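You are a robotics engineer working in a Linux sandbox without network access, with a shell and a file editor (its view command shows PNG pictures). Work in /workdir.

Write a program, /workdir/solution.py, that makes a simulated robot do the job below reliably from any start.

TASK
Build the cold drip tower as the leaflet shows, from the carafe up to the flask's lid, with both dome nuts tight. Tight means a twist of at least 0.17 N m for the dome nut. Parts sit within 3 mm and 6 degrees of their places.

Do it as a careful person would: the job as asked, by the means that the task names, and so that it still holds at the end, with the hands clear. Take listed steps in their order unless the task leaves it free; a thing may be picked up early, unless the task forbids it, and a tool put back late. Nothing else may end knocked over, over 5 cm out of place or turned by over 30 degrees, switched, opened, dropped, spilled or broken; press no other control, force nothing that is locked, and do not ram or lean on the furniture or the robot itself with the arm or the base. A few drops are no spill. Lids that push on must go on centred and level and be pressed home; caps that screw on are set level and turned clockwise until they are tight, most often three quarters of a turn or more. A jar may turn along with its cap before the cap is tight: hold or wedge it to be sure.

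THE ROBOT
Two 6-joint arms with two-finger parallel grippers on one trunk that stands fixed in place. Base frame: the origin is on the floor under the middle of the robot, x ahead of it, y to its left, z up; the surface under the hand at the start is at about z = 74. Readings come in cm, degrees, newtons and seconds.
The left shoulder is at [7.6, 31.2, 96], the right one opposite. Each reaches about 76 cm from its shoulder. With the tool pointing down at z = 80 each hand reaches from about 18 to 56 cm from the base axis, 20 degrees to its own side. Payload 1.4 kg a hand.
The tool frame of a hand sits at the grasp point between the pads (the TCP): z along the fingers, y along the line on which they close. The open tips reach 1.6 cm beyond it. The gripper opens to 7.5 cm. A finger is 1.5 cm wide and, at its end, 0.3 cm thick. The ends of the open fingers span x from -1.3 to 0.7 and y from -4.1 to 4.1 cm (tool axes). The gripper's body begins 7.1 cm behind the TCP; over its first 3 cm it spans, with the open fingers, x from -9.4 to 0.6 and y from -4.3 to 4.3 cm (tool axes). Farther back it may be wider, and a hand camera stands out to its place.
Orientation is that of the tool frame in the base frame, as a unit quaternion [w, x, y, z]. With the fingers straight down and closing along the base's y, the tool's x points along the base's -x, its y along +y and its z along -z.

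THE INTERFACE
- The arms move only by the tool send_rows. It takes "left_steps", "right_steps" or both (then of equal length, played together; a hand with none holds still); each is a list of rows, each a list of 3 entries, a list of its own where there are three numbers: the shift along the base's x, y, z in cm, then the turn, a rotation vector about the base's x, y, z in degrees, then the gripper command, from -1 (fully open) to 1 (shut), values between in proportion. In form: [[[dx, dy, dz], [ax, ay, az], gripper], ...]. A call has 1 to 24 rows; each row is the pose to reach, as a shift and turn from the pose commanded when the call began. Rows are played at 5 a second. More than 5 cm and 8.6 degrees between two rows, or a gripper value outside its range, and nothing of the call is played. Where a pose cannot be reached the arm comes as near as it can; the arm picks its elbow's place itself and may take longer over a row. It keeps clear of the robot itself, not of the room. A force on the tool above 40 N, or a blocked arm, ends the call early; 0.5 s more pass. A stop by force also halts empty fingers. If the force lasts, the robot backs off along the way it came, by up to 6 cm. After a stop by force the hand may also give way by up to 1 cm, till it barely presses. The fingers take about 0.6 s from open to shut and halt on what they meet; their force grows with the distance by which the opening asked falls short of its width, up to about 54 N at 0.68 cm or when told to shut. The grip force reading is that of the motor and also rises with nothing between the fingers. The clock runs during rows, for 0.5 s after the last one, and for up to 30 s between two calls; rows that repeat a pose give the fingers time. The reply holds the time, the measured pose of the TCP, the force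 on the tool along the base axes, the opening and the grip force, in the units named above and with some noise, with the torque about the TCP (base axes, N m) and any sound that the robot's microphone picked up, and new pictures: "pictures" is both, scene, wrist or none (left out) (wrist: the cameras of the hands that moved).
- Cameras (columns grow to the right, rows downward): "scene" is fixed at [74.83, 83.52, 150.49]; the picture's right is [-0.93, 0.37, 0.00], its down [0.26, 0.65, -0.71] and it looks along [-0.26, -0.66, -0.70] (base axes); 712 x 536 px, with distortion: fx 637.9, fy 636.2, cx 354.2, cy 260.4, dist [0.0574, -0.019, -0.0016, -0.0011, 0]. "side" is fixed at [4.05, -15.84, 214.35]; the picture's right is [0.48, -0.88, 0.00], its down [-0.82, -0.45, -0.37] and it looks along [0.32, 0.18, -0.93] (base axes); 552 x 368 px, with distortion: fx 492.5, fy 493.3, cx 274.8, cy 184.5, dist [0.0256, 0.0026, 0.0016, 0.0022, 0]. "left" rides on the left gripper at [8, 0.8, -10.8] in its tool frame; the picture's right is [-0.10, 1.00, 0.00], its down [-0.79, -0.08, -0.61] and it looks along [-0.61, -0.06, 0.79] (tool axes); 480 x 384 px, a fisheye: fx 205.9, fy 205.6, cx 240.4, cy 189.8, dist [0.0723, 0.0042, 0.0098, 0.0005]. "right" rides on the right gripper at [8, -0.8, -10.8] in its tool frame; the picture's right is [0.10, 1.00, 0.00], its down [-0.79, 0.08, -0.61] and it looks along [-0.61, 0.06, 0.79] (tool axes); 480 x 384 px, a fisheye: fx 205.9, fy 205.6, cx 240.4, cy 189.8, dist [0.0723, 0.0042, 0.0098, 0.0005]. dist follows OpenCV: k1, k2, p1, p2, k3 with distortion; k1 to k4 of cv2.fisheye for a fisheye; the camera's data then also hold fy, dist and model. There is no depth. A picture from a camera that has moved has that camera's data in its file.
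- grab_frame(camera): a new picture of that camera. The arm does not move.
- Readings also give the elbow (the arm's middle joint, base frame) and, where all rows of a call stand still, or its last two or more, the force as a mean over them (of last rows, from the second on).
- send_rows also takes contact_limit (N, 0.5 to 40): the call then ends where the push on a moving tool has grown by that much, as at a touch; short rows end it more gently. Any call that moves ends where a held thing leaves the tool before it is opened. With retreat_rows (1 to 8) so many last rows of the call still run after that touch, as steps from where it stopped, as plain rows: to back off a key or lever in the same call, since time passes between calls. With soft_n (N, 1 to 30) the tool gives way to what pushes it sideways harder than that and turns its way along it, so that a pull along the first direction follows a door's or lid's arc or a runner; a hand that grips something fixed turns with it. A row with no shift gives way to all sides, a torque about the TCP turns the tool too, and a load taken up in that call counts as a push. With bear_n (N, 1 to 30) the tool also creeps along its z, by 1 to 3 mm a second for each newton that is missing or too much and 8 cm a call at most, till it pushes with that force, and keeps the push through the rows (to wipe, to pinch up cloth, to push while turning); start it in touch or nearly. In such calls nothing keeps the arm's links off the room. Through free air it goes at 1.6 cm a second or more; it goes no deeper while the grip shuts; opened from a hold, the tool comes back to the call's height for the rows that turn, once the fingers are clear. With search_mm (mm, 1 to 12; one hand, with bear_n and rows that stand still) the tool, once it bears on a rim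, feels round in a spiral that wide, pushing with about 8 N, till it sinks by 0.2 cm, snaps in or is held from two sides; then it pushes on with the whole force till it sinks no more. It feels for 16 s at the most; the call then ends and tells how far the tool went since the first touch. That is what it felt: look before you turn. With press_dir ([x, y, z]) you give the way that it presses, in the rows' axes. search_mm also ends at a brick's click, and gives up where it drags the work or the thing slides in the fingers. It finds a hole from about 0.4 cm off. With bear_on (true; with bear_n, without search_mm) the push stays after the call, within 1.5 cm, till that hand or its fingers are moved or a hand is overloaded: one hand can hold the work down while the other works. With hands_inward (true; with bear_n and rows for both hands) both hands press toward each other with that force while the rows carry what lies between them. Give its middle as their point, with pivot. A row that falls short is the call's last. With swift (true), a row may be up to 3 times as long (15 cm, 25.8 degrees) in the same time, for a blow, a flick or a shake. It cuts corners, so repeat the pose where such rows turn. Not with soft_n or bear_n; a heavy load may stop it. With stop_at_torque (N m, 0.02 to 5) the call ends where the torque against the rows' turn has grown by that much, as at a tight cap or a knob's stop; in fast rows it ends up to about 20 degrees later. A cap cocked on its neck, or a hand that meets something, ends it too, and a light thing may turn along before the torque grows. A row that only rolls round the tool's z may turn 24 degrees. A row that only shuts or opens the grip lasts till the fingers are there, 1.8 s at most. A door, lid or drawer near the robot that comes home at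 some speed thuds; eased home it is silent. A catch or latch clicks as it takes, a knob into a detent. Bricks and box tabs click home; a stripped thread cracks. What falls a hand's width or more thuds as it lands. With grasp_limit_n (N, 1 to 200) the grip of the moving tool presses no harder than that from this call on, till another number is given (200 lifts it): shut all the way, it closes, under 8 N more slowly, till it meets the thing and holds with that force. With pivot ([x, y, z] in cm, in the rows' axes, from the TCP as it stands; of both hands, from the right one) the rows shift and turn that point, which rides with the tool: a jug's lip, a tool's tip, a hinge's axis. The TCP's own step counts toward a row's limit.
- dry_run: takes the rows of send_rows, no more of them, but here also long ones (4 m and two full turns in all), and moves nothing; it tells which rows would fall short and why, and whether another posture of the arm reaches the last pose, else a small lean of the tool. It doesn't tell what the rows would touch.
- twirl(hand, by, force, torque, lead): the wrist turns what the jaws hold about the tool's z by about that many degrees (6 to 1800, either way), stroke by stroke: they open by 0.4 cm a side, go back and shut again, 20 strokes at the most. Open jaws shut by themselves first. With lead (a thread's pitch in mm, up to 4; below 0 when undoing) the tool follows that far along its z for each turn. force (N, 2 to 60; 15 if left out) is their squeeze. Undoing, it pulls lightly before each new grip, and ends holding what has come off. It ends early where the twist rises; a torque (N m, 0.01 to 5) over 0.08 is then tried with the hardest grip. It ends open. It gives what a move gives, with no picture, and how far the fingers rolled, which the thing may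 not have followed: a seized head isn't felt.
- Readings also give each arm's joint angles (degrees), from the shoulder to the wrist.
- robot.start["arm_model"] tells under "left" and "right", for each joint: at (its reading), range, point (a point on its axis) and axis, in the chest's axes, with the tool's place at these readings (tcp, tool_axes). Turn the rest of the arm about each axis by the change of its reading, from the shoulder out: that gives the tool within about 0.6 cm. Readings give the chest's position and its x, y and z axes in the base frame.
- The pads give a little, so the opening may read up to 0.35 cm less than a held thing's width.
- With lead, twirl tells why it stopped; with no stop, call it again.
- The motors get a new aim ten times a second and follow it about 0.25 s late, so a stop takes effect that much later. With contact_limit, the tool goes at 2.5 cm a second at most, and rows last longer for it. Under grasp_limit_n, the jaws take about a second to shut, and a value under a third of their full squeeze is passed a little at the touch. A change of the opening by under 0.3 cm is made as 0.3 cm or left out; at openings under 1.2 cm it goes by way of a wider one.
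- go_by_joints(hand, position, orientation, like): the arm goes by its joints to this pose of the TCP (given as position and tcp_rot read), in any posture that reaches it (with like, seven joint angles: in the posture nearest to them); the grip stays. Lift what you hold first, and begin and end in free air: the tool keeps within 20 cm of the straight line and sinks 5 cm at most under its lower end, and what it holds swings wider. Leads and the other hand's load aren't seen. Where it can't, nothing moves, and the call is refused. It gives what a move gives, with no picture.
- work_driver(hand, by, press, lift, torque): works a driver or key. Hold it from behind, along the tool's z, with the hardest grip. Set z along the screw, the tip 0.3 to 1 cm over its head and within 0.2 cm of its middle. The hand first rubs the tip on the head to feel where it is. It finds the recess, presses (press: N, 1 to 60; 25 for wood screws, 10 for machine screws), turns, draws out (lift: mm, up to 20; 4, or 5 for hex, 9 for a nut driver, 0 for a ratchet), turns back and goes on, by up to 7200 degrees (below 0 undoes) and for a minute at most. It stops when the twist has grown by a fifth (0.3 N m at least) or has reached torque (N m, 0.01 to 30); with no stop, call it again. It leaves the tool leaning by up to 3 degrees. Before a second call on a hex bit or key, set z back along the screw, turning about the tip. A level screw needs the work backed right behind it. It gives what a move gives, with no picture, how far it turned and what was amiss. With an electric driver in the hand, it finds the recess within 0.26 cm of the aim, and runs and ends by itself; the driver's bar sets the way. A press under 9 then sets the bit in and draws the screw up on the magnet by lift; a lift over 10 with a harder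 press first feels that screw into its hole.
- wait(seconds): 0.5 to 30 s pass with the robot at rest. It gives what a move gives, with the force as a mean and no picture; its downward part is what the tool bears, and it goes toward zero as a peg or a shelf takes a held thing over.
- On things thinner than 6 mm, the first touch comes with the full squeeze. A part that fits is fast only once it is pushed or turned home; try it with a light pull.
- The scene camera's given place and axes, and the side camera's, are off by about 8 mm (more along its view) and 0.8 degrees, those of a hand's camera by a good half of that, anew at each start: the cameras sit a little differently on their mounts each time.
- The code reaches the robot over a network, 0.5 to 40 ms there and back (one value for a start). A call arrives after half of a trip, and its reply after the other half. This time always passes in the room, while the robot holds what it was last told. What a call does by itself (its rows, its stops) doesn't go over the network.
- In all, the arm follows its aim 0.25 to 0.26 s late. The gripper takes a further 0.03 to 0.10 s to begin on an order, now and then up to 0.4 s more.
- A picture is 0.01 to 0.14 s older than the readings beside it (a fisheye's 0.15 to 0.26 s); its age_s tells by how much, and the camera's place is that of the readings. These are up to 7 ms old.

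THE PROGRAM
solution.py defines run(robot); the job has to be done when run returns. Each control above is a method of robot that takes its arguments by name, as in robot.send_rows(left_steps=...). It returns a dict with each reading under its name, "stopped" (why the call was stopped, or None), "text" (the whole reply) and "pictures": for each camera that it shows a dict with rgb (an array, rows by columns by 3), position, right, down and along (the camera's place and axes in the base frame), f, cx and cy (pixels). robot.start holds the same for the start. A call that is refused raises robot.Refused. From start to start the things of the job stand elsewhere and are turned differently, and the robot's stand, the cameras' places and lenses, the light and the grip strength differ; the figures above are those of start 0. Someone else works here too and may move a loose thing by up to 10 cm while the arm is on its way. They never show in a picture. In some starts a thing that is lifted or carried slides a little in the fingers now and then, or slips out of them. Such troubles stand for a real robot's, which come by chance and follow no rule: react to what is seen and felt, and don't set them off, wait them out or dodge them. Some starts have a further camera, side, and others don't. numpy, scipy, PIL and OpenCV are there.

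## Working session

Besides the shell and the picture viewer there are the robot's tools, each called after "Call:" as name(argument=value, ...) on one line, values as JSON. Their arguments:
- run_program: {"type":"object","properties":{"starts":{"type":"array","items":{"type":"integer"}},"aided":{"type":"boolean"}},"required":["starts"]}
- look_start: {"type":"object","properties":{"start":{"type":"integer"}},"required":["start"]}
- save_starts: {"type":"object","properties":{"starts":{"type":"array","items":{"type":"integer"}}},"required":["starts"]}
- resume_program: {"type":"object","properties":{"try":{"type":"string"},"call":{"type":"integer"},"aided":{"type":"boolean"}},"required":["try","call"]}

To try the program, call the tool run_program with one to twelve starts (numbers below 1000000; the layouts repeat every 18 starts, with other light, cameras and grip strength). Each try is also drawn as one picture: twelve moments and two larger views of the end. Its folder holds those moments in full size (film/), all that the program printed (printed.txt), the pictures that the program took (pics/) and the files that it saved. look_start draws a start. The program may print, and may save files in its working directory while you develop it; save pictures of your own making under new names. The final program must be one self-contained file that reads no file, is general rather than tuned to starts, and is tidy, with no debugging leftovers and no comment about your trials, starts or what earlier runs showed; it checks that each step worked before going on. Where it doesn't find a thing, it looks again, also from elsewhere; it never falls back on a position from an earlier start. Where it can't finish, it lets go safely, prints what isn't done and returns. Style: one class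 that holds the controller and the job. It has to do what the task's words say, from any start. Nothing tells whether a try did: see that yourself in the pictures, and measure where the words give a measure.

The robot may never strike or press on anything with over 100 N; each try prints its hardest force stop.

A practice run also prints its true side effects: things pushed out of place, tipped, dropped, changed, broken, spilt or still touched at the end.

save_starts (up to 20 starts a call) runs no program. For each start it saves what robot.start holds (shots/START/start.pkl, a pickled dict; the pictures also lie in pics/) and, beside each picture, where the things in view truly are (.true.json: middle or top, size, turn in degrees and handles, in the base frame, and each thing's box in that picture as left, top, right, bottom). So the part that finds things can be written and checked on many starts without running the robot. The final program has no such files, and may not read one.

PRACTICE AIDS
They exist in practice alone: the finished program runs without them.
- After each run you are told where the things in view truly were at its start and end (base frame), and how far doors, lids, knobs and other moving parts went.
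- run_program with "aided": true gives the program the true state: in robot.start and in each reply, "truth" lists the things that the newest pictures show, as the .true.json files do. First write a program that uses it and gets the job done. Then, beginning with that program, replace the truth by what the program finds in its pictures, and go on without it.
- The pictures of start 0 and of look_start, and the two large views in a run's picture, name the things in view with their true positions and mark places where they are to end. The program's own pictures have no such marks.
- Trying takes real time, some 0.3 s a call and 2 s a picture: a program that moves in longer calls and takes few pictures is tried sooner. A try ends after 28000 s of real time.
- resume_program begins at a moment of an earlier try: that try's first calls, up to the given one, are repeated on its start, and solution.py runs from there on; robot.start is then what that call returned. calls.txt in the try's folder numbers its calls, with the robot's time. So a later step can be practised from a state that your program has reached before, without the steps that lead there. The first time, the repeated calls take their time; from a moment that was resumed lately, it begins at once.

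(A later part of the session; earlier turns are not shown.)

```bash
cd /workdir && cat dev/plan.py
```

```text
from geo import *
from arm import *
from shapes import *

# ---------------------------------------------------------------- clearances and routes

# The room that each solid of a hand (tips, shanks, roots, body, camera), the arm and a held thing need for close work.
ROOM_NEEDED = np.array([0.15, 0.15, 0.35, 0.35, 0.6, 0.6, 0.7, 0.7, 0.9, 0.9, 0.9, 1.2, 0.5])
MARGIN_NEEDED = 3.0
ROUTE_GAP = 2.5
STAND = box((-40, 17.5), (-45, 45), (0, 87))


def room_round(tray):
    """The robot's stand, and the leaflet and the wall that border on the right-hand tray."""
    frame = pose(yaw(wrap(heading(tray.T[:3, 1]), 90)), tray.T[:3, 3])
    leaflet = [(x - 0.085 * y, y, z) for x, z in ((22, 0), (32, 40), (50, 0), (50, 40)) for y in (-35, 23)]
    wall = itertools.product((-80, 80), (-60, -25), (-74, 120))
    return [STAND, hull(apply(frame, leaflet)), hull(apply(frame, list(wall)))]


def balls_of(things, swell=0.0):
    return np.vstack([np.zeros((0, 4))] + [np.c_[apply(t.T, t.shape.balls[:, :3]), t.shape.balls[:, 3] + swell] for t in things])


def arm_balls(side, T, gap):
    """Balls that stand for an arm and its hand as the other arm's obstacle."""
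    hand = hand_shape(side, round(gap))
    points = np.vstack([hand.corners, hand.balls[::5, :3]])
    balls = [np.c_[apply(T, points), np.full(len(points), 2.5)]]
    joints = posture(side, T)
    if joints is not None:
        centres, radii = link_balls(joints)
        balls.append(np.c_[centres, radii + 2.5])
    return np.vstack(balls)


def depth_in(planes, points):
    """About how far each point lies outside a convex solid, or outside each of a stack of them."""
    return (planes[..., :3] @ points.T + planes[..., 3:]).max(-2)


def clearances(side, T, gap, scene, load=None):
    """How far each solid of the hand, the arm and the load are from all obstacles, and the joints from their limits."""
    balls, room = scene.balls, scene.room
    joints = posture(side, T) and posture(side, twisted(T, -error_rates(side, T) @ scene.errors[side]))
    gaps = np.full(len(ROOM_NEEDED), 9.0)
    if joints is None or joints.margin < 0:
        return -gaps, -90.0
    hand = hand_shape(side, round(gap, 1))
    local = apply(inverse(T), balls[:, :3])
    near = (np.abs(local - hand.middle) < np.array([13, 10, 13]) + balls[:, 3:]).all(1)
    if near.any():
        gaps[:-2] = (depth_in(hand.planes, local[near]) - balls[near, 3]).min(1)
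    corners = apply(T, hand.corners)
    centres, radii = link_balls(joints)
    free = np.min([corners[:, 2] - TABLE - TRAY_FLOOR] + [depth_in(solid.planes, corners) for solid in room], 0)
    np.minimum.at(gaps, hand.owners, free)
    gaps[-2] = min([(depth_in(solid.planes, centres[2:]) - radii[2:]).min() for solid in room] + [9.0])
    if len(balls):
        gaps[-2] = min(gaps[-2], ((cdist(centres, balls[:, :3]) - balls[:, 3]).min(1) - radii).min())
    if load is not None:
        outer, corners = load.shape.outer, apply(T @ load.grip, load.shape.outer.corners)
        gaps[-1] = min([corners[:, 2].min() - TABLE - TRAY_FLOOR] + [depth_in(solid.planes, corners).min() for solid in room])
        if len(balls):
            gaps[-1] = min(gaps[-1], (depth_in(outer.planes, apply(inverse(load.grip), local)) - balls[:, 3]).min())
    return gaps, joints.margin


def ease(side, stations, scene):
    """How comfortable the worst of these (pose, finger gap) pairs is: 1 will just do, 3 is plenty."""
    worst = 3.0
    for T, gap in stations:
        gaps, margin = clearances(side, T, gap, scene)
        worst = min(worst, (gaps / ROOM_NEEDED).min(), margin / MARGIN_NEEDED)
        if worst < 0:
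            break
    return worst


def pose_distance(A, B):
    return norm(A[:3, 3] - B[:3, 3]) + 8 * norm(A[:3, :3] - B[:3, :3])


def way_out(T, room_at):
    """The nearest pose in the open that a straight move up or back reaches from T, or T itself."""
    gap, margin = room_at(T)
    back, ways = -toward(azimuth_of(T)), []
    for direction in (UP, unit(2 * UP + back), unit(UP + back), unit(UP + 3 * back), back):
        for distance in np.arange(0, 20, 0.75):
            here, free = room_at(shifted(T, distance * direction))
            if here < min(gap - 0.15, 1.0) or free < min(margin - 0.5, MARGIN_NEEDED):
                break
            if here >= ROUTE_GAP + 0.2:
                ways.append(distance * direction)
                break
    return shifted(T, min(ways, key=norm, default=0))


def find_route(start, goal, room_at, random):
    """Poses that lead from the start to the goal in straight legs; room_at gives a pose's clearance and joint margin."""
    ends = [(T, *room_at(T)) for T in (start, goal)]

    def fits(T):
        gap, margin = room_at(T)
        return (gap >= min([ROUTE_GAP] + [g - 0.15 + 0.25 * max(norm(T[:3, 3] - E[:3, 3]) - 1, 0) for E, g, _ in ends])
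                and margin >= min([MARGIN_NEEDED] + [m - 0.5 for _, _, m in ends if m > 0]))

    def free(A, B):
        steps = steps_between(A, B, 1.5, 5)[:-1]
        return all(fits(T) for T in steps[2::5] + steps)

    if free(start, goal):
        return [goal]
    trees = [[start]], [[goal]]
    whole = twist_between(start, goal)
    for attempt in range(900):
        T = twisted(start, whole * np.clip(random.uniform(-0.4, 1.4), 0, 1))
        spread = random.uniform(0.2, 1 + attempt / 150)
        step = random.standard_normal(5) * [7, 7, 6, 18, 12] * spread
        T = pose(yaw(step[3]) @ T[:3, :3] @ turn([0, step[4], 0]), T[:3, 3] + step[:3] + spread * np.array([-2, 0, 4]))
        if not fits(T):
            continue
        joined = []
        for tree in trees:
            nearest = sorted(tree, key=lambda branch: pose_distance(branch[-1], T))[:2]
            joined.append(next((branch + [T] for branch in tree[:1] + nearest if free(branch[-1], T)), None))
            tree += [joined[-1]] if joined[-1] else []
        if all(joined):
            path, route = joined[0] + joined[1][-2::-1], []
            while len(path) > 1:
                path = path[next(k for k in range(len(path) - 1, 0, -1) if k == 1 or free(path[0], path[k])):]
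                route.append(path[0])
            return route
    return None


def eased_steps(poses, strides):
    """Rows along a path that slow down at its ends and corners."""
    rows = []
    for A, B, stride in zip(poses, poses[1:], np.broadcast_to(strides, len(poses) - 1)):
        twist = twist_between(A, B)
        count = max(1, int(np.ceil(1.5 * max(norm(twist[:3]) / stride, norm(twist[3:]) / 8))))
        rows += [twisted(A, twist * t * t * (3 - 2 * t)) for t in np.arange(1, count + 1) / count]
    return rows


# ---------------------------------------------------------------- how each part is handled


def handling(width, heights, tilts, squeeze, entry, rise=1.0, slack=1.4, short=0.0, press=0.0, along=0.1):
    """The fingertips reach down to one of these heights on a part, where it is so wide, and lean by one of the tilts.

    The part first touches its seat when it is entry above it. The fingers bring it to within short, press it, open by
    slack and rise. With a slack below zero they hold it from within."""
    return Record(width=width, heights=heights, tilts=tilts, squeeze=squeeze, entry=entry, rise=rise, short=short, press=press,
                  along=along, inside=slack < 0, released=min(OPEN, width + slack), opened=min(OPEN, width + (2.2 if slack > 0 else slack)))


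HANDLING = dict(
    carafe=handling(5.84, (3.2,), (45, 40, 52, 33), 20, 0.55),
    collar=handling(5.0, (0.7,), (36, 42, 30, 24), 20, 0.9),
    shelf=handling(2.7, (-0.25, 0.1), (33, 39, 27, 45, 51), 40, 1.0, rise=3.0, slack=-1.9),
    beaker=handling(5.6, (3.6,), (45, 40, 52, 33), 20, 1.2),
    filter=handling(1.38, (3.2,), (26, 32, 20), 20, 5.5, rise=3.5, slack=0.6),
    dish=handling(5.8, (0.7,), (36, 42, 30, 24), 20, 0.65, short=0.25),
    spacer=handling(1.58, (6.0, 4.5), (45, 52, 38, 60), 15, 1.0),
    nut=handling(2.4, (0.35,), (36, 42, 30), 20, 1.0, short=0.65),
    valve=handling(4.96, (2.5,), (40, 46, 33), 25, 2.17),
    seal=handling(4.42, (1.35,), (38, 44, 32), 5, 1.46, short=1.1),
    flask=handling(5.78, (5.0, 3.6), (48, 55, 42), 35, 1.9, press=10),
    lid=handling(1.56, (1.8,), (44, 49, 38), 35, 0.65, press=5))
SHELF_END = handling(5.78, (0.1, 0.4), (40, 46, 52, 58), 200, 1.0, along=-7.0)

# The leaflet: each part, what it sits on, on which rod, and how high.
LEAFLET = (('carafe', 'base', 0, BASE_TOP - 0.55), ('collar', 'carafe', 0, 7.69), ('shelf', 'base', 0, SLEEVE_TOP),
           ('beaker', 'shelf', 0, 0.0), ('filter', 'beaker', 0, 1.68), ('dish', 'beaker', 0, 6.54),
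           ('spacer', 'base', 1, SLEEVE_TOP + 1.2), ('spacer', 'base', -1, SLEEVE_TOP + 1.2), ('shelf', 'base', 0, SLEEVE_TOP + 11.7),
           ('nut', 'base', 1, SLEEVE_TOP + 12.9), ('nut', 'base', -1, SLEEVE_TOP + 12.9), ('valve', 'shelf', 0, -0.97),
           ('seal', 'valve', 0, 2.6), ('flask', 'seal', 0, 0.3), ('lid', 'flask', 0, 8.85))
HARDEST_PRESS, BASE_WEIGHT, CARRY_HEIGHT, ROD_OPENING = 28.0, 12.7, 2.0, 5.5
FINGERTIP = np.array([0.65, 0, 1.62])
SPINS = [pose(yaw(angle)) for angle in np.arange(0, 360, 7.5)]


def next_step(tower):
    """The leaflet's step that follows on this much of the tower."""
    name, on, rod, height = LEAFLET[len(tower) - 1]
    entry = ROD_TOP - height if on == 'base' and name != 'carafe' else HANDLING[name].entry
    return Record(name=name, support=[thing for thing in tower if thing.name == on][-1],
                  offset=np.array([rod * ROD_SPAN, 0, height]), entry=entry, short=HANDLING[name].short)


def step_aside(name, T):
    """The step that stands a part here for the time being."""
    return Record(name=name, support=Record(T=T), offset=np.zeros(3), entry=1.5, short=0.0)


def place_of(step):
    return pose(yaw(heading(step.support.T[:3, 0])), apply(step.support.T, step.offset))


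def makeshifts(name):
    """The ways to hold a part that serve for moving it to a handier place."""
    return [Record(**{**vars(HANDLING[name]), 'tilts': (36, 27, 45, 18, 9, 0, -6, -12, 54, 63, 72)})] + [SHELF_END] * (name == 'shelf')


def fingertips_at(point, azimuth, tilt):
    axes = tool_axes(azimuth, tilt)
    return pose(axes, point - axes @ FINGERTIP)


def grasp_frame(how, height, tilt):
    """The tool's pose in a part's frame, coming from the part's -x."""
    return fingertips_at([0.032 * tilt - 1.05 if how.inside else how.along + 0.02 * max(tilt - 55, 0), 0, height], 0, tilt)


def standoff(thing, grasp):
    """The pose above a grasp from which the fingertips just clear the thing."""
    axis = thing.T[:3, 2] if thing.name == 'shelf' else UP
    top = (apply(thing.T, thing.shape.outer.corners) @ axis).max()
    return shifted(grasp, (top + 2.8 - grasp[:3, 3] @ axis) * axis)


def backed(T, distance):
    return shifted(T, -distance * toward(azimuth_of(T)))


def leaving(thing, how, T):
    """The poses by which a hand withdraws from a part that it has let go."""
    up = raised(T, how.rise)
    return [up, backed(up, min(thing.shape.radius, 3) + 2.5)]


def pick_stations(thing, how, grasp):
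    above = standoff(thing, grasp)
    return [(T, how.opened) for T in (grasp, (grasp + above) / 2, above, raised(grasp, 4.5))]


def seat_stations(thing, how, T, step):
    T = raised(T, step.short)
    heights = np.linspace(step.entry + 2 - step.short, 0, 2 + int(step.entry / 3))
    return [(T, how.released)] + [(raised(T, h), how.width) for h in heights] + [(A, how.released) for A in leaving(thing, how, T)]


def best_pose(side, candidates, stations_of, scene):
    """The most comfortable of these tool poses, with a liking for those that point away from the shoulder."""
    best = -9.0, None
    aside = [abs(wrap(azimuth_of(T) - heading(T[:3, 3] - SHOULDERS[side]))) / 90 + abs(T[2, 1]) for T in candidates]
    for k in np.argsort(aside):
        if aside[k] < 1.2 and 3 - aside[k] > best[0]:
            score = ease(side, stations_of(candidates[k]), scene)
            score -= aside[k] * np.clip(score - 1, 0.1, 1)
            best = max(best, (score, candidates[k]), key=lambda pair: pair[0])
    return best


def seat_pose(side, thing, how, grip, step, scene):
    """The best pose of the tool that puts a thing, which it holds at this grip, in its place."""
    candidates = [place_of(step) @ spin @ inverse(grip) for spin in (SPINS if thing.shape.round else SPINS[::24])]
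    return best_pose(side, candidates, lambda T: seat_stations(thing, how, T, step), scene)


def grasps_on(thing, hows, sides, scene):
    """The ways in which these hands can take a thing where it lies, the best first."""
    options = []
    for how, side in itertools.product(hows, sides):
        across = max(abs(heading(thing.T[:3, 3] - SHOULDERS[side])) - 40, 0) / 50
        for (rank, tilt), (level, height) in itertools.product(enumerate(how.tilts), enumerate(how.heights)):
            grasps = [thing.T @ spin @ grasp_frame(how, height, tilt) for spin in (SPINS[::24] if how is SHELF_END else SPINS)]
            for choice in [grasps] if thing.shape.round else [[T] for T in grasps]:
                picking, T = best_pose(side, choice, lambda T: pick_stations(thing, how, T), scene)
                if picking > 0:
                    options.append(Record(thing=thing, how=how, side=side, grasp=inverse(thing.T) @ T, picking=picking,
                                          dislike=0.1 * rank + 0.4 * level + across))
    return sorted(options, key=lambda option: option.dislike - min(option.picking, 2))


def plan_transfer(options, step, scene):
    """The one of these grasps that best suits both the thing where it lies and its place."""
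    best = Record(score=-9.0, worst=-9.0)
    for option in options:
        if min(option.picking, 2) - option.dislike > best.score:
            seating, _ = seat_pose(option.side, option.thing, option.how, inverse(option.grasp), step, scene)
            worst = min(option.picking, seating)
            score = min(worst, 2) + 0.1 * max(option.picking, seating) - 0.3 - option.dislike * np.clip(worst, 0.2, 1)
            if score > best.score:
                best = Record(score=score, worst=worst, aside=None, **vars(option))
    return best


def on_table(corners, trays):
    """Whether these points lie over the table for certain: no nearer than the trays, and no farther out."""
    known = np.vstack([apply(tray.T, tray.shape.outer.corners) for tray in trays])
    return (corners[:, :2] > known[:, :2].min(0)).all() and corners[:, 1].max() < known[:, 1].max()


def spots_for(thing, others, trays, vacated):
    """Free places where a part can stand for a while, the handiest first."""
    if thing.name in ('valve', 'flask'):
        return [home for name, home in vacated if name == thing.name]
    spots = [home for name, home in vacated if name not in ('valve', 'flask') and (name == 'shelf') == (thing.name == 'shelf')]
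    for cell, angle in itertools.product(table_cells((26, -24), (64, 44), 3), [0] if thing.shape.round else range(0, 180, 30)):
        corners = apply(pose(yaw(angle), cell), thing.shape.outer.corners)
        if on_table(corners - [2, 0, 0], trays) and min(beyond(tray, corners).min() for tray in trays) > 1:
            spots.append(pose(yaw(angle), cell))
    points = balls_of(others)[:, :3]
    gaps = [beyond(body(thing.name, T), points).min() for T in spots]
    costs = [norm((T[:2, 3] - [42, 0]) * [1, 0.3]) - 2 * min(gap, 6) - 5 * (T[2, 3] > TABLE + 0.2) for T, gap in zip(spots, gaps)]
    return [spots[k] for k in np.argsort(costs) if gaps[k] > 1.5]


def plan_relay(options, spots, sides, step, scene):
    """The grasp and the spot by which a part gets to where it can be taken for its step."""
    best, tries = Record(worst=0.0, aside=None), 0
    for spot in spots[:150]:
        aside = step_aside(step.name, spot)
        first = plan_transfer(options[:12], aside, scene)
        if first.worst > best.worst + 0.1:
            onward = grasps_on(body(step.name, spot), [HANDLING[step.name]], sides, scene)
            worst, tries = min(first.worst, plan_transfer(onward, step, scene).worst), tries + 1
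            best = max(best, Record(**{**vars(first), 'worst': worst, 'aside': aside}), key=lambda plan: plan.worst)
        if best.worst > 1 or tries == 12:
            break
    return best


def turning_pose(place, azimuth, tilt):
    return pose(yaw(azimuth), place[:3, 3]) @ grasp_frame(HANDLING['nut'], HANDLING['nut'].heights[0], tilt)


def widest_stroke(side, place, scene):
    """The tilt at which the hand can swing farthest round a nut, and the azimuths at which that swing begins and ends."""
    bearing, strokes = heading(place[:3, 3] - SHOULDERS[side]), [Record(tilt=36, first=0, last=0, span=0)]
    for tilt, bias in itertools.product((36, 44, 52, 28), (0, 30, -30)):
        def free(azimuth):
            return ease(side, [(raised(turning_pose(place, azimuth, tilt), h), HANDLING['nut'].opened) for h in (0.3, 0.9)], scene) > 1.3

        ends = [list(itertools.takewhile(free, bearing + np.arange(bias, sign * 71, sign * 5))) for sign in (1, -1)]
        strokes += [Record(tilt=tilt, first=ends[0][-1], last=ends[1][-1], span=ends[0][-1] - ends[1][-1])] if ends[0] else []
    return max(strokes, key=lambda stroke: stroke.span)


def pressing_pose(side, point, gap, force, scene):
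    """The best pose of the tool in which its fingertips can bear down on a point with this force, and its comfort."""
    def comfort(T):
        free = ease(side, [(T, gap), (raised(T, 2.5), gap)], scene)
        joints = free > 0 and posture(side, leaning_on(side, T, -force * UP))
        return min(free, joints.margin / (2 * MARGIN_NEEDED), 1.5) if joints else -9.0

    bearing = heading(point - SHOULDERS[side])
    T = max((fingertips_at(point, bearing + swerve, tilt) for tilt in range(24, 56, 5) for swerve in (0, 15, -15)), key=comfort)
    return comfort(T), T


def sides_for(step, scene):
    """The hands that can finish a step once they have the part."""
    if step.name != 'nut':
        return SIDES
    spans = {side: widest_stroke(side, place_of(step), scene).span for side in SIDES}
    return [side for side in SIDES if spans[side] >= 0.75 * max(spans.values())]


# ---------------------------------------------------------------- where the tower is built


def site_comfort(site, parts, scene_of, to_beat=-9.0):
    """How comfortable the worst step of the leaflet is with the base at this site."""
    tower, worst = [body('base', site)], 1.5
    while len(tower) <= len(LEAFLET) and worst > to_beat:
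        step = next_step(tower)
        thing = next(part for part in parts if part.name == step.name)
        parts = [part for part in parts if part is not thing]
        scene, place, how = scene_of(balls_of(tower + parts)), place_of(step), HANDLING[thing.name]
        side, best = nearer_side(thing.T[:3, 3]), -9.0
        if thing.name == 'nut':
            span, side = max((widest_stroke(side, place, scene).span, side) for side in SIDES)
            worst = min(worst, span / 100)
        if thing.name == 'seal':
            worst = min(worst, pressing_pose(side, place[:3, 3] + thing.shape.height * UP, 3.0, HARDEST_PRESS, scene)[0])
        for (rank, tilt), spin in itertools.product(enumerate(how.tilts), SPINS[:1] if thing.shape.round else SPINS[:24:3]):
            if best < min(worst, 1.5 - 0.15 * rank):
                grip = inverse(spin @ grasp_frame(how, how.heights[0], tilt))
                best = max(best, min(seat_pose(side, thing, how, grip, step, scene)[0], 1.5 - 0.15 * rank))
        if beyond(tower[0], apply(thing.T, thing.shape.outer.corners)).min() < 8:
            best = min(best, plan_transfer(grasps_on(thing, [how], SIDES, scene), step, scene).worst + 0.2)
        worst = min(worst, best)
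        tower.append(body(thing.name, place))
    return worst


def sites_for(base, parts, trays):
    """Places for the base that keep clear of the other things all the way there, the handiest first."""
    loose = balls_of(parts)[:, :3]
    points, sites = np.vstack([loose, balls_of(trays)[:, :3]]), []
    for cell, angle in itertools.product(table_cells((35, -6), (50, 15), 1.5), range(-90, 90, 10)):
        rotation = wrap(angle - heading(base.T[:3, 0]), 180)
        site = pose(yaw(rotation) @ base.T[:3, :3], cell)
        gap = on_table(apply(site, base.shape.outer.corners), trays) and beyond(body('base', site), points).min()
        if gap > 1.5:
            along = abs(site[0, 0])
            sites.append((np.hypot(cell[0] - 41 + 3 * along, (cell[1] - 2) / 1.5) + abs(rotation) / 20 - min(gap, 5), site))
    for _, site in sorted(sites, key=lambda pair: pair[0]):
        if all(beyond(body('base', T), loose).min() > 1.0 for T in steps_between(base.T, site, 3, 10)):
            yield site


def rod_pose(side, site, hold):
    """The tool's pose on a rod of the base at this site."""
    foot = apply(site, [hold.rod * ROD_SPAN, 0, 0])
    return pose(yaw(heading(foot - SHOULDERS[side]) + hold.swerve), foot) @ pose(tool_axes(0, hold.tilt), [0.4, 0, hold.height])


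def plan_carry(base, site, scene):
    """How both hands can hold the rods to carry the base to this site, or None."""
    sites = [base.T, raised(twisted(base.T, twist_between(base.T, site) / 2), CARRY_HEIGHT), site]

    def comfort(side, hold, other=None):
        worst = 3.0
        for k, T in enumerate(sites):
            tool, balls = rod_pose(side, T, hold), [scene.balls, balls_of([body('base', T)])]
            balls += [arm_balls(OTHER[side], rod_pose(OTHER[side], T, other), ROD_OPENING)] if other else []
            stations = [(tool, ROD_OPENING)] + [(backed(tool, 4), ROD_OPENING)] * (k != 1)
            worst = min(worst, ease(side, stations, Record(**{**vars(scene), 'balls': np.vstack(balls)})))
            joints = worst > 0 and posture(side, leaning_on(side, raised(tool, CARRY_HEIGHT), BASE_WEIGHT / 2 * UP))
            if not joints:
                return -9.0
            worst = min(worst, joints.margin / MARGIN_NEEDED)
        return worst - hold.height / 25 - abs(hold.swerve) / 100

    best = 0.0, None
    for rod in (1, -1):
        options = {}
        for side, sign in OUTWARD.items():
            holds = [Record(rod=rod * sign, height=height, tilt=tilt, swerve=swerve)
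                     for height, tilt, swerve in itertools.product((11, 17, 22), (56, 64, 72, 80), (0, 20, -20, 40, -40))]
            options[side] = sorted(((comfort(side, hold), hold) for hold in holds), key=lambda pair: -pair[0])[:12]
        for (a, left), (b, right) in itertools.product(*options.values()):
            if min(a, b) > best[0]:
                score = min(comfort('left', left, right), comfort('right', right, left))
                best = max(best, (score, dict(left=left, right=right)), key=lambda pair: pair[0])
    return best[1]


def choose_site(base, parts, trays, scene_of):
    """A better site for the base and the holds that take it there, or None if it is best left where it stands."""
    comfort, choice = site_comfort(base.T, parts, scene_of), None
    for site in itertools.islice(sites_for(base, parts, trays), 50 * (comfort < 0.85)):
        better = site_comfort(site, parts, scene_of, comfort + 0.1)
        holds = better > comfort + 0.1 and plan_carry(base, site, scene_of(balls_of(parts)))
        if holds:
            comfort, choice = better, (site, holds)
        if comfort > 0.95:
            break
    return choice
```

```bash
cd /workdir && sed -n 1,470p dev/job.py
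```

```text
from geo import *
from arm import *
from shapes import *
from vision import *
from plan import *

# ---------------------------------------------------------------- the job

SAG = 0.2
NUT_TORQUE = 0.17

# Each arm's errors: six joint offsets, a constant twist, and a twist that wanders as the arm moves.
ARM_ERRORS = {'left': slice(0, 18), 'right': slice(18, 36)}
WANDER = np.array([0.14, 0.14, 0.14, 0.45, 0.45, 0.45])
ARM_SPREAD = np.concatenate([[0.5, 0.4, 0.4, 2.2, 1.6, 2.8], [0.25, 0.35, 0.45, 0.7, 0.7, 0.7], WANDER])
CLEAR_SHARE, SURE_SHARE, FOUND_SHARE, ABSENT_SHARE, FIND_QUALITY = 0.8, 0.66, 0.55, 0.42, 0.58
SLIP = np.diag([0.5, 0.5, 0.6, 8, 8, 4]) ** 2

# The loose parts; those that look alike are told apart together.
KIT = (['shelf', 'shelf'], ['spacer', 'spacer'], ['valve'], ['flask', 'beaker', 'carafe'], ['dish', 'collar', 'filter'],
       ['seal'], ['lid'], ['nut', 'nut'])

# Where both hands look from at first: ahead, aside, turned outward, leaned.
LOOKOUTS = ((33, 23, -12, 22), (26, 26, -5, 10), (36, 28, 10, 30), (38, 18, -20, 35))

# Where a hand waits: ahead, aside, up, turned outward, leaned.
RESTS = ((32, 28, 104, 10, 25), (29, 42, 104, 25, 25), (36, 36, 116, 10, 48))


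def spread_of(across, height, lean, spin=0.0):
    return np.diag(np.array([across, across, height, lean, lean, spin]) ** 2)


def both_ways(R):
    return np.kron(np.eye(2), R)


class TowerBuilder:
    """Builds the cold drip tower. A Kalman filter over the arms' errors and the things' poses joins all that the hand
    cameras see; every move is planned round the things as the filter has them."""

    def __init__(self, robot):
        self.robot = robot
        self.reply = robot.start
        self.random = np.random.default_rng(1)
        self.command = {side: self.reading(side) for side in SIDES}
        self.fingers = {side: -1.0 for side in SIDES}
        self.errors = np.zeros(36)
        self.P = np.diag(np.tile(ARM_SPREAD, 2) ** 2)
        self.mount = {}
        self.cast = {side: np.zeros(2) for side in SIDES}
        self.things, self.trays, self.tower, self.vacated, self.room = [], [], [], [], [STAND]

    # ------------------------------------------------------------ what is where

    def reading(self, side):
        w, x, y, z = self.reply[side + '_tcp_rot']
        return pose(Rotation.from_quat([x, y, z, w]).as_matrix(), self.reply[side + '_position'])

    def gap(self, side):
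        return float(np.clip(self.reply[side + '_finger_gap'], 0, OPEN))

    def arm_rate(self, side, T):
        """How the filter's errors twist the true tool away from a reading T."""
        H = np.zeros((6, len(self.P)))
        H[:, ARM_ERRORS[side]] = error_rates(side, T)
        return H

    def tool(self, side):
        T = self.reading(side)
        return twisted(T, self.arm_rate(side, T)[:, :36] @ self.errors)

    def aim(self, side, goal):
        """The reading at which the tool is truly at the goal."""
        T = goal
        for _ in range(2):
            T = twisted(goal, -self.arm_rate(side, T)[:, :36] @ self.errors)
        return T

    def tool_rate(self, side, point):
        T = self.reading(side)
        return lever(point - T[:3, 3]) @ self.arm_rate(side, T)

    def thing_rate(self, thing):
        H = np.zeros((6, len(self.P)))
        H[:, thing.slot] = np.eye(6)
        if thing.holder:
            H = both_ways(self.tool(thing.holder)[:3, :3]) @ H + self.tool_rate(thing.holder, thing.T[:3, 3])
        return H

    def held(self, side):
        return next((thing for thing in self.things if thing.holder == side), None)

    def follow_hands(self):
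        for thing in self.things:
            if thing.holder:
                thing.T = self.tool(thing.holder) @ thing.grip

    def admit(self, thing, spread):
        size = len(self.P)
        thing.slot = slice(size, size + 6)
        self.P = np.pad(self.P, (0, 6))
        self.P[thing.slot, thing.slot] = spread
        (self.trays if thing.name == 'tray' else self.things).append(thing)

    def loosen(self, thing, spread):
        """Allows for a thing having moved by itself."""
        R = both_ways(self.tool(thing.holder)[:3, :3].T if thing.holder else np.eye(3))
        self.P[thing.slot, thing.slot] += R @ spread @ R.T

    def loosen_tower(self, across, spin):
        H = np.zeros((len(self.P), 6))
        for thing in self.tower:
            H[thing.slot] = lever(thing.T[:3, 3] - self.tower[0].T[:3, 3])
        self.P += H @ spread_of(across, 0, 0, spin) @ H.T

    def hand_over(self, thing, side):
        """From now on the thing rides with this hand, or with none."""
        H = self.thing_rate(thing)
        if side:
            H = both_ways(self.tool(side)[:3, :3].T) @ (H - self.tool_rate(side, thing.T[:3, 3]))
        F = np.eye(len(self.P))
        F[thing.slot] = H
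        self.P = F @ self.P @ F.T
        thing.holder, thing.grip = side, inverse(self.tool(side)) @ thing.T if side else None

    def correct(self, H, information, evidence):
        PH = self.P @ H.T
        gain = PH @ np.linalg.inv(np.eye(len(H)) + information @ H @ PH)
        change = gain @ evidence
        self.P -= gain @ information @ PH.T
        self.P = (self.P + self.P.T) / 2
        self.errors += change[:36]
        for thing in self.things + self.trays:
            if thing.holder:
                thing.grip = twisted(thing.grip, change[thing.slot])
            else:
                thing.T = twisted(thing.T, change[thing.slot])
        self.follow_hands()

    def constrain(self, H, miss, spread):
        """Takes in that the twists H should make up for this miss, give or take the spread."""
        information = np.diag(np.asarray(spread, float) ** -2)
        self.correct(H, information, information @ miss)

    def wander(self, side, before):
        twist = twist_between(before, self.reading(side))
        if norm(twist[:3]) + norm(twist[3:]) / 3 < 0.03:
            return
        keep = np.exp(-norm(twist[:3]) / 20 - norm(twist[3:]) / 60) * np.repeat([0.9, 0.97], 3)
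        index = np.arange(ARM_ERRORS[side].stop - 6, ARM_ERRORS[side].stop)
        self.errors[index] *= keep
        self.P[index] *= keep[:, None]
        self.P[:, index] *= keep
        self.P[index, index] += WANDER ** 2 * (1 - keep ** 2)

    # ------------------------------------------------------------ looking

    def view(self, side):
        picture = self.robot.grab_frame(camera=side)['pictures'][side]
        self.mount.setdefault(side, inverse(self.reading(side)) @ camera_pose(picture))
        view = make_view(picture, self.tool(side) @ self.mount[side], self.cast[side])
        view.side = side
        return view

    def hand(self, side):
        return Record(T=self.tool(side), shape=hand_shape(side, round(self.gap(side), 1)))

    def blockers(self, thing):
        return [other for other in self.things if other is not thing] + [self.hand(side) for side in SIDES]

    def squash(self, thing):
        """The rubber seal gets narrower between the fingers."""
        if thing.name != 'seal' or not thing.holder:
            return np.eye(4)
        across = thing.grip[1, :3]
        return pose(np.eye(3) - max(1 - (self.gap(thing.holder) + 0.1) / HANDLING['seal'].width, 0) * np.outer(across, across))

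    def sight(self, view, thing, window=None):
        """Fits a thing to a picture and takes in the result. True if it is there, False if not, None if out of sight."""
        if any(within(thing, other) for other in self.things):
            return None
        H = self.thing_rate(thing) - self.tool_rate(view.side, thing.T[:3, 3])
        expected = H @ self.P @ H.T
        leeway = spread_of(0.12, 0.1, 5 / thing.shape.size, 0 if thing.shape.round else 5 / thing.shape.size)
        result = fit_thing(view, thing, expected + leeway if window is None else window, self.blockers(thing), self.squash(thing))
        if thing.holder and result and result.share < CLEAR_SHARE:
            slipped = fit_thing(view, thing, expected + SLIP, self.blockers(thing), self.squash(thing))
            if slipped and slipped.share > max(result.share + 0.12, SURE_SHARE) and slipped.count > 0.6 * result.count:
                self.loosen(thing, SLIP)
                result, expected = slipped, expected + SLIP
        if result is None or result.share < FOUND_SHARE:
            return False if result and result.count > 30 and result.share < ABSENT_SHARE else None
        ray = middle_of(thing) - view.eye[:3, 3]
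        noise = spread_of(0.001 * norm(ray), 0.001 * norm(ray), 1.5 / thing.shape.size, 1.5 / thing.shape.size)
        noise[:3, :3] += np.outer(ray, ray) * 0.004 ** 2
        soften = np.linalg.inv(np.eye(6) + result.information @ noise)
        information, evidence = soften @ result.information, soften @ result.evidence
        gains = [evidence @ S @ np.linalg.solve(np.eye(6) + information @ S, evidence) for S in (expected, expected + 9 * leeway)]
        if window is None and gains[1] - gains[0] > 20:
            if result.share < SURE_SHARE:
                return None
            self.loosen(thing, 4 * leeway)
        self.correct(H, information, evidence)
        view.eye = self.tool(view.side) @ self.mount[view.side]
        return True

    def look(self, side, *things, without=None):
        """Takes a picture, finds the camera's place from the things round it, and notes whether these things are seen."""
        view = self.view(side)

        def prominence(thing):
            ray = middle_of(thing) - view.eye[:3, 3]
            return min(thing.shape.size, 7) / max(norm(ray), 12) * (unit(ray) @ view.eye[:3, 2] > 0.45)

        landmarks = [t for t in self.things if not t.holder and not among(t, (*things, without)) and prominence(t) > 0.09]
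        for thing in sorted(landmarks, key=prominence, reverse=True)[:4]:
            seen = self.sight(view, thing)
            thing.doubted = thing.doubted if seen is None else not seen
        view.seen = [self.sight(view, thing) for thing in things]
        return view

    def missing(self, names):
        """Those of these names, each as often as it is listed, for which no thing is known."""
        known = [thing.name for thing in self.things]
        return [name for k, name in enumerate(names) if names[:k + 1].count(name) > known.count(name)]

    def standing(self, thing, rest):
        """Sets a thing down on what lies under it, and gives how well that fixes its pose."""
        inside = min([beyond(tray, thing.T[:3, 3]) for tray in self.trays] + [9.0])
        if thing.name == 'shelf':
            return spread_of(3, 0.8, 9, 10)
        level = pose(turn(swing(thing.T[:3, :3] @ rest[2, :3], UP)) @ thing.T[:3, :3], [*thing.T[:2, 3], TABLE + rest[2, 3]])
        if thing.shape.size > 15:
            thing.T = level
            return spread_of(3, 0.03, 0.1, 10)
        thing.T = level if inside < 0 else raised(level, -TRAY_FLOOR)
        return spread_of(3, 0.3, 4, 10) if abs(inside) < thing.shape.radius or rest[2, 2] < 0.9 else spread_of(3, 0.05, 0.4)

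    def find(self, view, names, centre, reach, rests_of=upright_rests):
        """Searches a picture, round a point of the table, for things of these names, and admits those that it shows."""
        blockers, options = self.blockers(None), {}
        mask = covered(view, blockers)
        for name in set(names):
            size, rests = SHAPES[name].size, rests_of(name)
            step = 0.55 if size < 8 else 1.0 if name != 'tray' else 1.5
            window = spread_of(0.8, 0.6, 8, 4) if name == 'shelf' else spread_of(0.6 * step, 0.2, 1.5, 4 * (len(rests) > 1))
            options[name] = [Record(quality=FIND_QUALITY, thing=None)]
            for _, T, rest in scan(view, name, rests, table_cells(centre[:2] - reach, centre[:2] + reach, step), step, mask):
                result = fit_thing(view, body(name, T), window, blockers)
                if result is not None and result.count > 12 + size:
                    quality = result.share * (0.4 + 0.6 * result.tint) * result.count / (result.count + 2)
                    thing = body(name, result.T)
                    if not any(overlap(thing, other) for other in self.things):
                        options[name].append(Record(quality=quality, thing=thing, rest=rest, window=window / 4))
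        choices = [choice for choice in itertools.product(*(options[name] for name in names))
                   if not any(a.thing and b.thing and overlap(a.thing, b.thing) for a, b in itertools.combinations(choice, 2))]
        for option in max(choices, key=lambda choice: sum(option.quality for option in choice)):
            if option.thing:
                self.admit(option.thing, self.standing(option.thing, option.rest))
                if not self.sight(view, option.thing, option.window):
                    self.forget(option.thing)

    def find_parts(self, view, centre, reach, rests_of=upright_rests):
        for group in KIT:
            if self.missing(group):
                self.find(view, self.missing(group), centre, reach, rests_of)

    def forget(self, thing):
        self.things, self.trays = ([other for other in kept if other is not thing] for kept in (self.things, self.trays))

    # ------------------------------------------------------------ moving

    def take(self, reply):
        before = {side: self.reading(side) for side in SIDES}
        self.reply = {**self.reply, **reply}
        for side in SIDES:
            self.wander(side, before[side])
        self.follow_hands()

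    def lag(self, side):
        return twist_between(self.reading(side), self.command[side])

    def play(self, paths, **options):
        """Sends each hand along its commanded poses. Tells why it was cut short, if it was."""
        count = max(map(len, paths.values()))
        for first in range(0, count, 24):
            rows, lags = {}, {side: self.lag(side) for side in paths}
            for side, path in paths.items():
                chunk = (path + path[-1:] * count)[first:min(first + 24, count)]
                twists = [twist_between(self.command[side], T).tolist() for T in chunk]
                rows[side + '_steps'] = [[twist[:3], twist[3:], self.fingers[side]] for twist in twists]
                self.command[side] = chunk[-1]
            reply = self.robot.send_rows(**rows, **options)
            self.take(reply)
            cut = reply['stopped'] or next((key for key in reply if 'out of reach' in key), None)
            if cut:
                for side in paths:
                    self.command[side] = twisted(self.reading(side), lags[side] * (not reply['stopped']))
                return cut
        return None

    def drive(self, paths, **options):
        cut = self.play(paths, **options)
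        if cut:
            raise RuntimeError(cut)

    def glide(self, side, goals, strides):
        """Moves through true poses of the tool in straight legs, and comes to rest."""
        rows = eased_steps([self.command[side]] + [self.aim(side, T) for T in goals], strides)
        self.drive({side: rows + rows[-1:]})

    def approach(self, side, goal, lead=None, stride=0.8):
        """Goes to a true pose nearby. The command keeps its present lead over the soft joints, or takes this one."""
        target = twisted(self.aim(side, goal), self.lag(side) if lead is None else lead)
        self.drive({side: steps_between(self.command[side], target, stride, 3) + [target]})

    def settle(self, side, goal, across, height):
        for _ in range(3):
            miss = twist_between(self.tool(side), goal)
            if norm(miss[:2]) > across or abs(miss[2]) > height or norm(miss[3:]) > 1.5:
                self.approach(side, goal)

    def wiggle(self, side, goal, lead, push, radius):
        """Bears down at a pose with this force and circles round it."""
        centre = twisted(self.aim(side, goal), lead + give(side, goal, -push * UP))
        swell = radius * np.array([0, 0.6, 1, 1, 1, 1, 1, 1, 0.8, 0.6, 0.3, 0, 0])
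        self.drive({side: steps_between(self.command[side], centre, 0.5, 3)
                    + [shifted(centre, r * toward(70 * k)) for k, r in enumerate(swell)]})

    def set_fingers(self, side, gap, **options):
        self.fingers[side] = float(np.clip(1 - 2 * gap / OPEN, -1, 1))
        self.play({side: [self.command[side]]}, **options)

    def scene(self, *balls):
        return Record(balls=np.vstack(balls), room=self.room, errors={side: self.errors[ARM_ERRORS[side]] for side in SIDES})

    def obstacles(self, side, *ignored):
        """All that this hand must keep off; without a side, the arms are left out."""
        balls = balls_of([t for t in self.things if not among(t, ignored) and not (side and t.holder == side)])
        return self.scene(balls, *[arm_balls(other, self.tool(other), self.gap(other)) for other in SIDES if side and other != side])

    def travel(self, side, goal, gap=None, stop_outside=False):
        """Takes the hand, and what it holds, to a pose by a free route; an empty hand takes this gap on the way.
        Into and out of narrow places it goes straight and slowly, and it may be asked to stop before the last of them."""
        scene, load = self.obstacles(side), self.held(side)
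        gaps = {self.gap(side), self.gap(side) if gap is None else gap}

        def room_at(T, widths=gaps):
            found = [clearances(side, T, width, scene, load) for width in widths]
            return min(room.min() for room, _ in found), found[0][1]

        start = self.tool(side)
        first, last = way_out(start, lambda T: room_at(T, [self.gap(side)])), way_out(goal, room_at)
        route = find_route(first, last, room_at, self.random)
        if route is None:
            raise RuntimeError(f'the {side} hand finds no free way')
        legs = [(T, 3.6 if load else 4.8) for T in route] + [(goal, 2.2)] * (pose_distance(last, goal) > 0 and not stop_outside)
        if pose_distance(start, first) > 0 and gap is not None:
            self.glide(side, [first], 2.2)
        elif pose_distance(start, first) > 0:
            legs.insert(0, (first, 2.2))
        if gap is not None:
            self.fingers[side] = 1 - 2 * gap / OPEN
        self.glide(side, *zip(*legs))

    def rest(self, side, scene):
        """Takes a hand back to its own side, well away from what is in the scene."""
        places = [pose(tool_axes(azimuth * OUTWARD[side], tilt), [x, y * OUTWARD[side], z]) for x, y, z, azimuth, tilt in RESTS]
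        self.travel(side, max(places, key=lambda T: min(clearances(side, T, self.gap(side), scene)[0].min(), 2 * ROUTE_GAP)))

    def clear_of(self, side, T, scene):
        gaps, margin = clearances(side, T, self.gap(side), scene)
        return gaps.min() > ROUTE_GAP and margin > 2 * MARGIN_NEEDED

    def make_way(self, side, poses):
        """Takes the other hand out of the way of these poses."""
        scene = self.scene(*[arm_balls(side, T, OPEN) for T in poses])
        if clearances(OTHER[side], self.tool(OTHER[side]), self.gap(OTHER[side]), scene)[0].min() < ROUTE_GAP:
            self.rest(OTHER[side], scene)

    def viewpoint(self, side, spot, swerve, dip, distance, aside=0):
        """The pose from which a camera sees a spot past its fingers, looking so far round from the arm's line and down."""
        bearing = heading(spot - SHOULDERS[side]) + swerve
        axes = tool_axes(bearing + aside, 73 - 0.93 * dip)
        eye = spot - distance * unit(toward(bearing) - np.tan(np.radians(dip)) * UP)
        return pose(axes, eye - axes @ self.mount[side][:3, 3])

    def survey_from(self, side, spot, swerve, height=18, without=None):
        """Looks down on a part of the table from above all that may stand there unseen."""
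        side = OTHER[side] if self.held(side) else side
        scene = self.obstacles(None)
        ways = itertools.product((0, 15, -15, 30, -30), (56, 48, 63, 40), (37, 43, 50, 57))
        for T in (self.viewpoint(side, spot, swerve + more, dip, distance) for more, dip, distance in ways):
            if T[2, 3] > TABLE + height and self.clear_of(side, T, scene):
                self.make_way(side, [T])
                self.travel(side, T, OPEN)
                return self.look(side, without=without)
        return None

    def search(self, spot, view=None):
        """Looks for the missing parts: round this spot first, then all over the table, and from more than one side."""
        if view:
            self.find_parts(view, spot, 16)
        spots = [spot] + [thing.T[:3, 3] for thing in self.trays + self.tower[:1]]
        for swerve, spot in itertools.product((0, 35, -35), spots):
            if not self.missing(sum(KIT, [])):
                return
            view = self.survey_from(nearer_side(spot), np.append(spot[:2], TABLE), swerve)
            if view:
                self.find_parts(view, spot, 28)
        if self.missing(sum(KIT, [])):
            raise RuntimeError('cannot find: ' + ', '.join(self.missing(sum(KIT, []))))

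    def watch(self, side, poses, spot, radius):
        """Posts the other hand where its camera sees a spot from the side, while this one works at these poses."""
        watcher, worker = OTHER[side], Record(T=poses[0], shape=hand_shape(side, round(self.gap(side), 1)))
        fixed = [thing for thing in self.things if not thing.holder]
        scene = self.scene(balls_of(fixed), *[arm_balls(side, T, OPEN) for T in poses + [self.tool(side)]])
        first = unit(spot - apply(poses[0], self.mount[side][:3, 3]))

        def merit(T):
            eye = apply(T, self.mount[watcher][:3, 3])
            ray = unit(spot - eye)
            return norm(np.cross(ray, first)) * 22 / max(norm(spot - eye), 22) * (0.7 + 0.3 * min(-ray[2] / 0.3, 1))

        def openness(T):
            camera = T @ self.mount[watcher]
            across = unit(np.cross(spot - camera[:3, 3], UP))
            points = np.array([spot + radius * a * across + b * UP for a in (-1.1, 1.1) for b in (-0.5, 0.5, 1.5)])
            own = Record(T=T, shape=hand_shape(watcher, round(self.gap(watcher), 1)))
            framed = unit(points - camera[:3, 3]) @ camera[:3, 2] > 0.72
            return 0.2 + 0.8 * np.mean(framed & ~hidden(camera[:3, 3], points, fixed + [worker, own]))

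        here = self.tool(watcher)
        best = (1.3 * merit(here) * openness(here), here) if self.clear_of(watcher, here, scene) else (0, None)
        candidates = [self.viewpoint(watcher, spot, *how)
                      for how in itertools.product(range(-75, 76, 15), (8, 20, 32), (21, 25, 30, 36), (-25, 0, 25))]
        for value, T in sorted(((merit(T), T) for T in candidates), key=lambda pair: -pair[0]):
            if value > best[0] and self.clear_of(watcher, T, scene):
                best = max(best, (value * openness(T), T), key=lambda pair: pair[0])
        if best[1] is None:
            self.rest(watcher, scene)
        elif best[1] is not here:
            self.travel(watcher, best[1])

    # ------------------------------------------------------------ picking up

    def pick(self, plan):
        side, thing, how, grasp = plan.side, plan.thing, plan.how, plan.grasp
        self.make_way(side, [thing.T @ grasp, raised(thing.T @ grasp, 8)])
        self.travel(side, standoff(thing, thing.T @ grasp), how.opened)
        self.loosen(thing, spread_of(0.15, 0, 0, 0 if thing.shape.round else 1))
        thing.doubted = True
        if not self.look(side, thing).seen[0]:
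            raise RuntimeError(f'the {thing.name} is not where it was')
        self.settle(side, standoff(thing, thing.T @ grasp), 0.3, 1.0)
        self.approach(side, 0.8 * thing.T @ grasp + 0.2 * standoff(thing, thing.T @ grasp), stride=1.2)
        if self.look(side, thing).seen[0] is False:
            raise RuntimeError(f'the {thing.name} has moved')
        self.settle(side, thing.T @ grasp, 0.15, 0.12)
        self.set_fingers(side, how.width + 2.5 if how.inside else 0, grasp_limit_n=how.squeeze)
        self.drive({side: [self.command[side]] * 2})
        thing.how, thing.width, home = how, self.gap(side), thing.T
        if abs(thing.width - how.width) > (1.4 if thing.name == 'seal' else 0.8):
            self.set_fingers(side, how.opened)
            raise RuntimeError(f'the fingers missed the {thing.name}')
        self.hand_over(thing, side)
        self.loosen(thing, spread_of(0.2, 0.15, 2.5) if thing.shape.round else spread_of(0.3, 0.25, 5, 3))
        self.glide(side, [raised(self.tool(side), 4.5)], 1.5)
```

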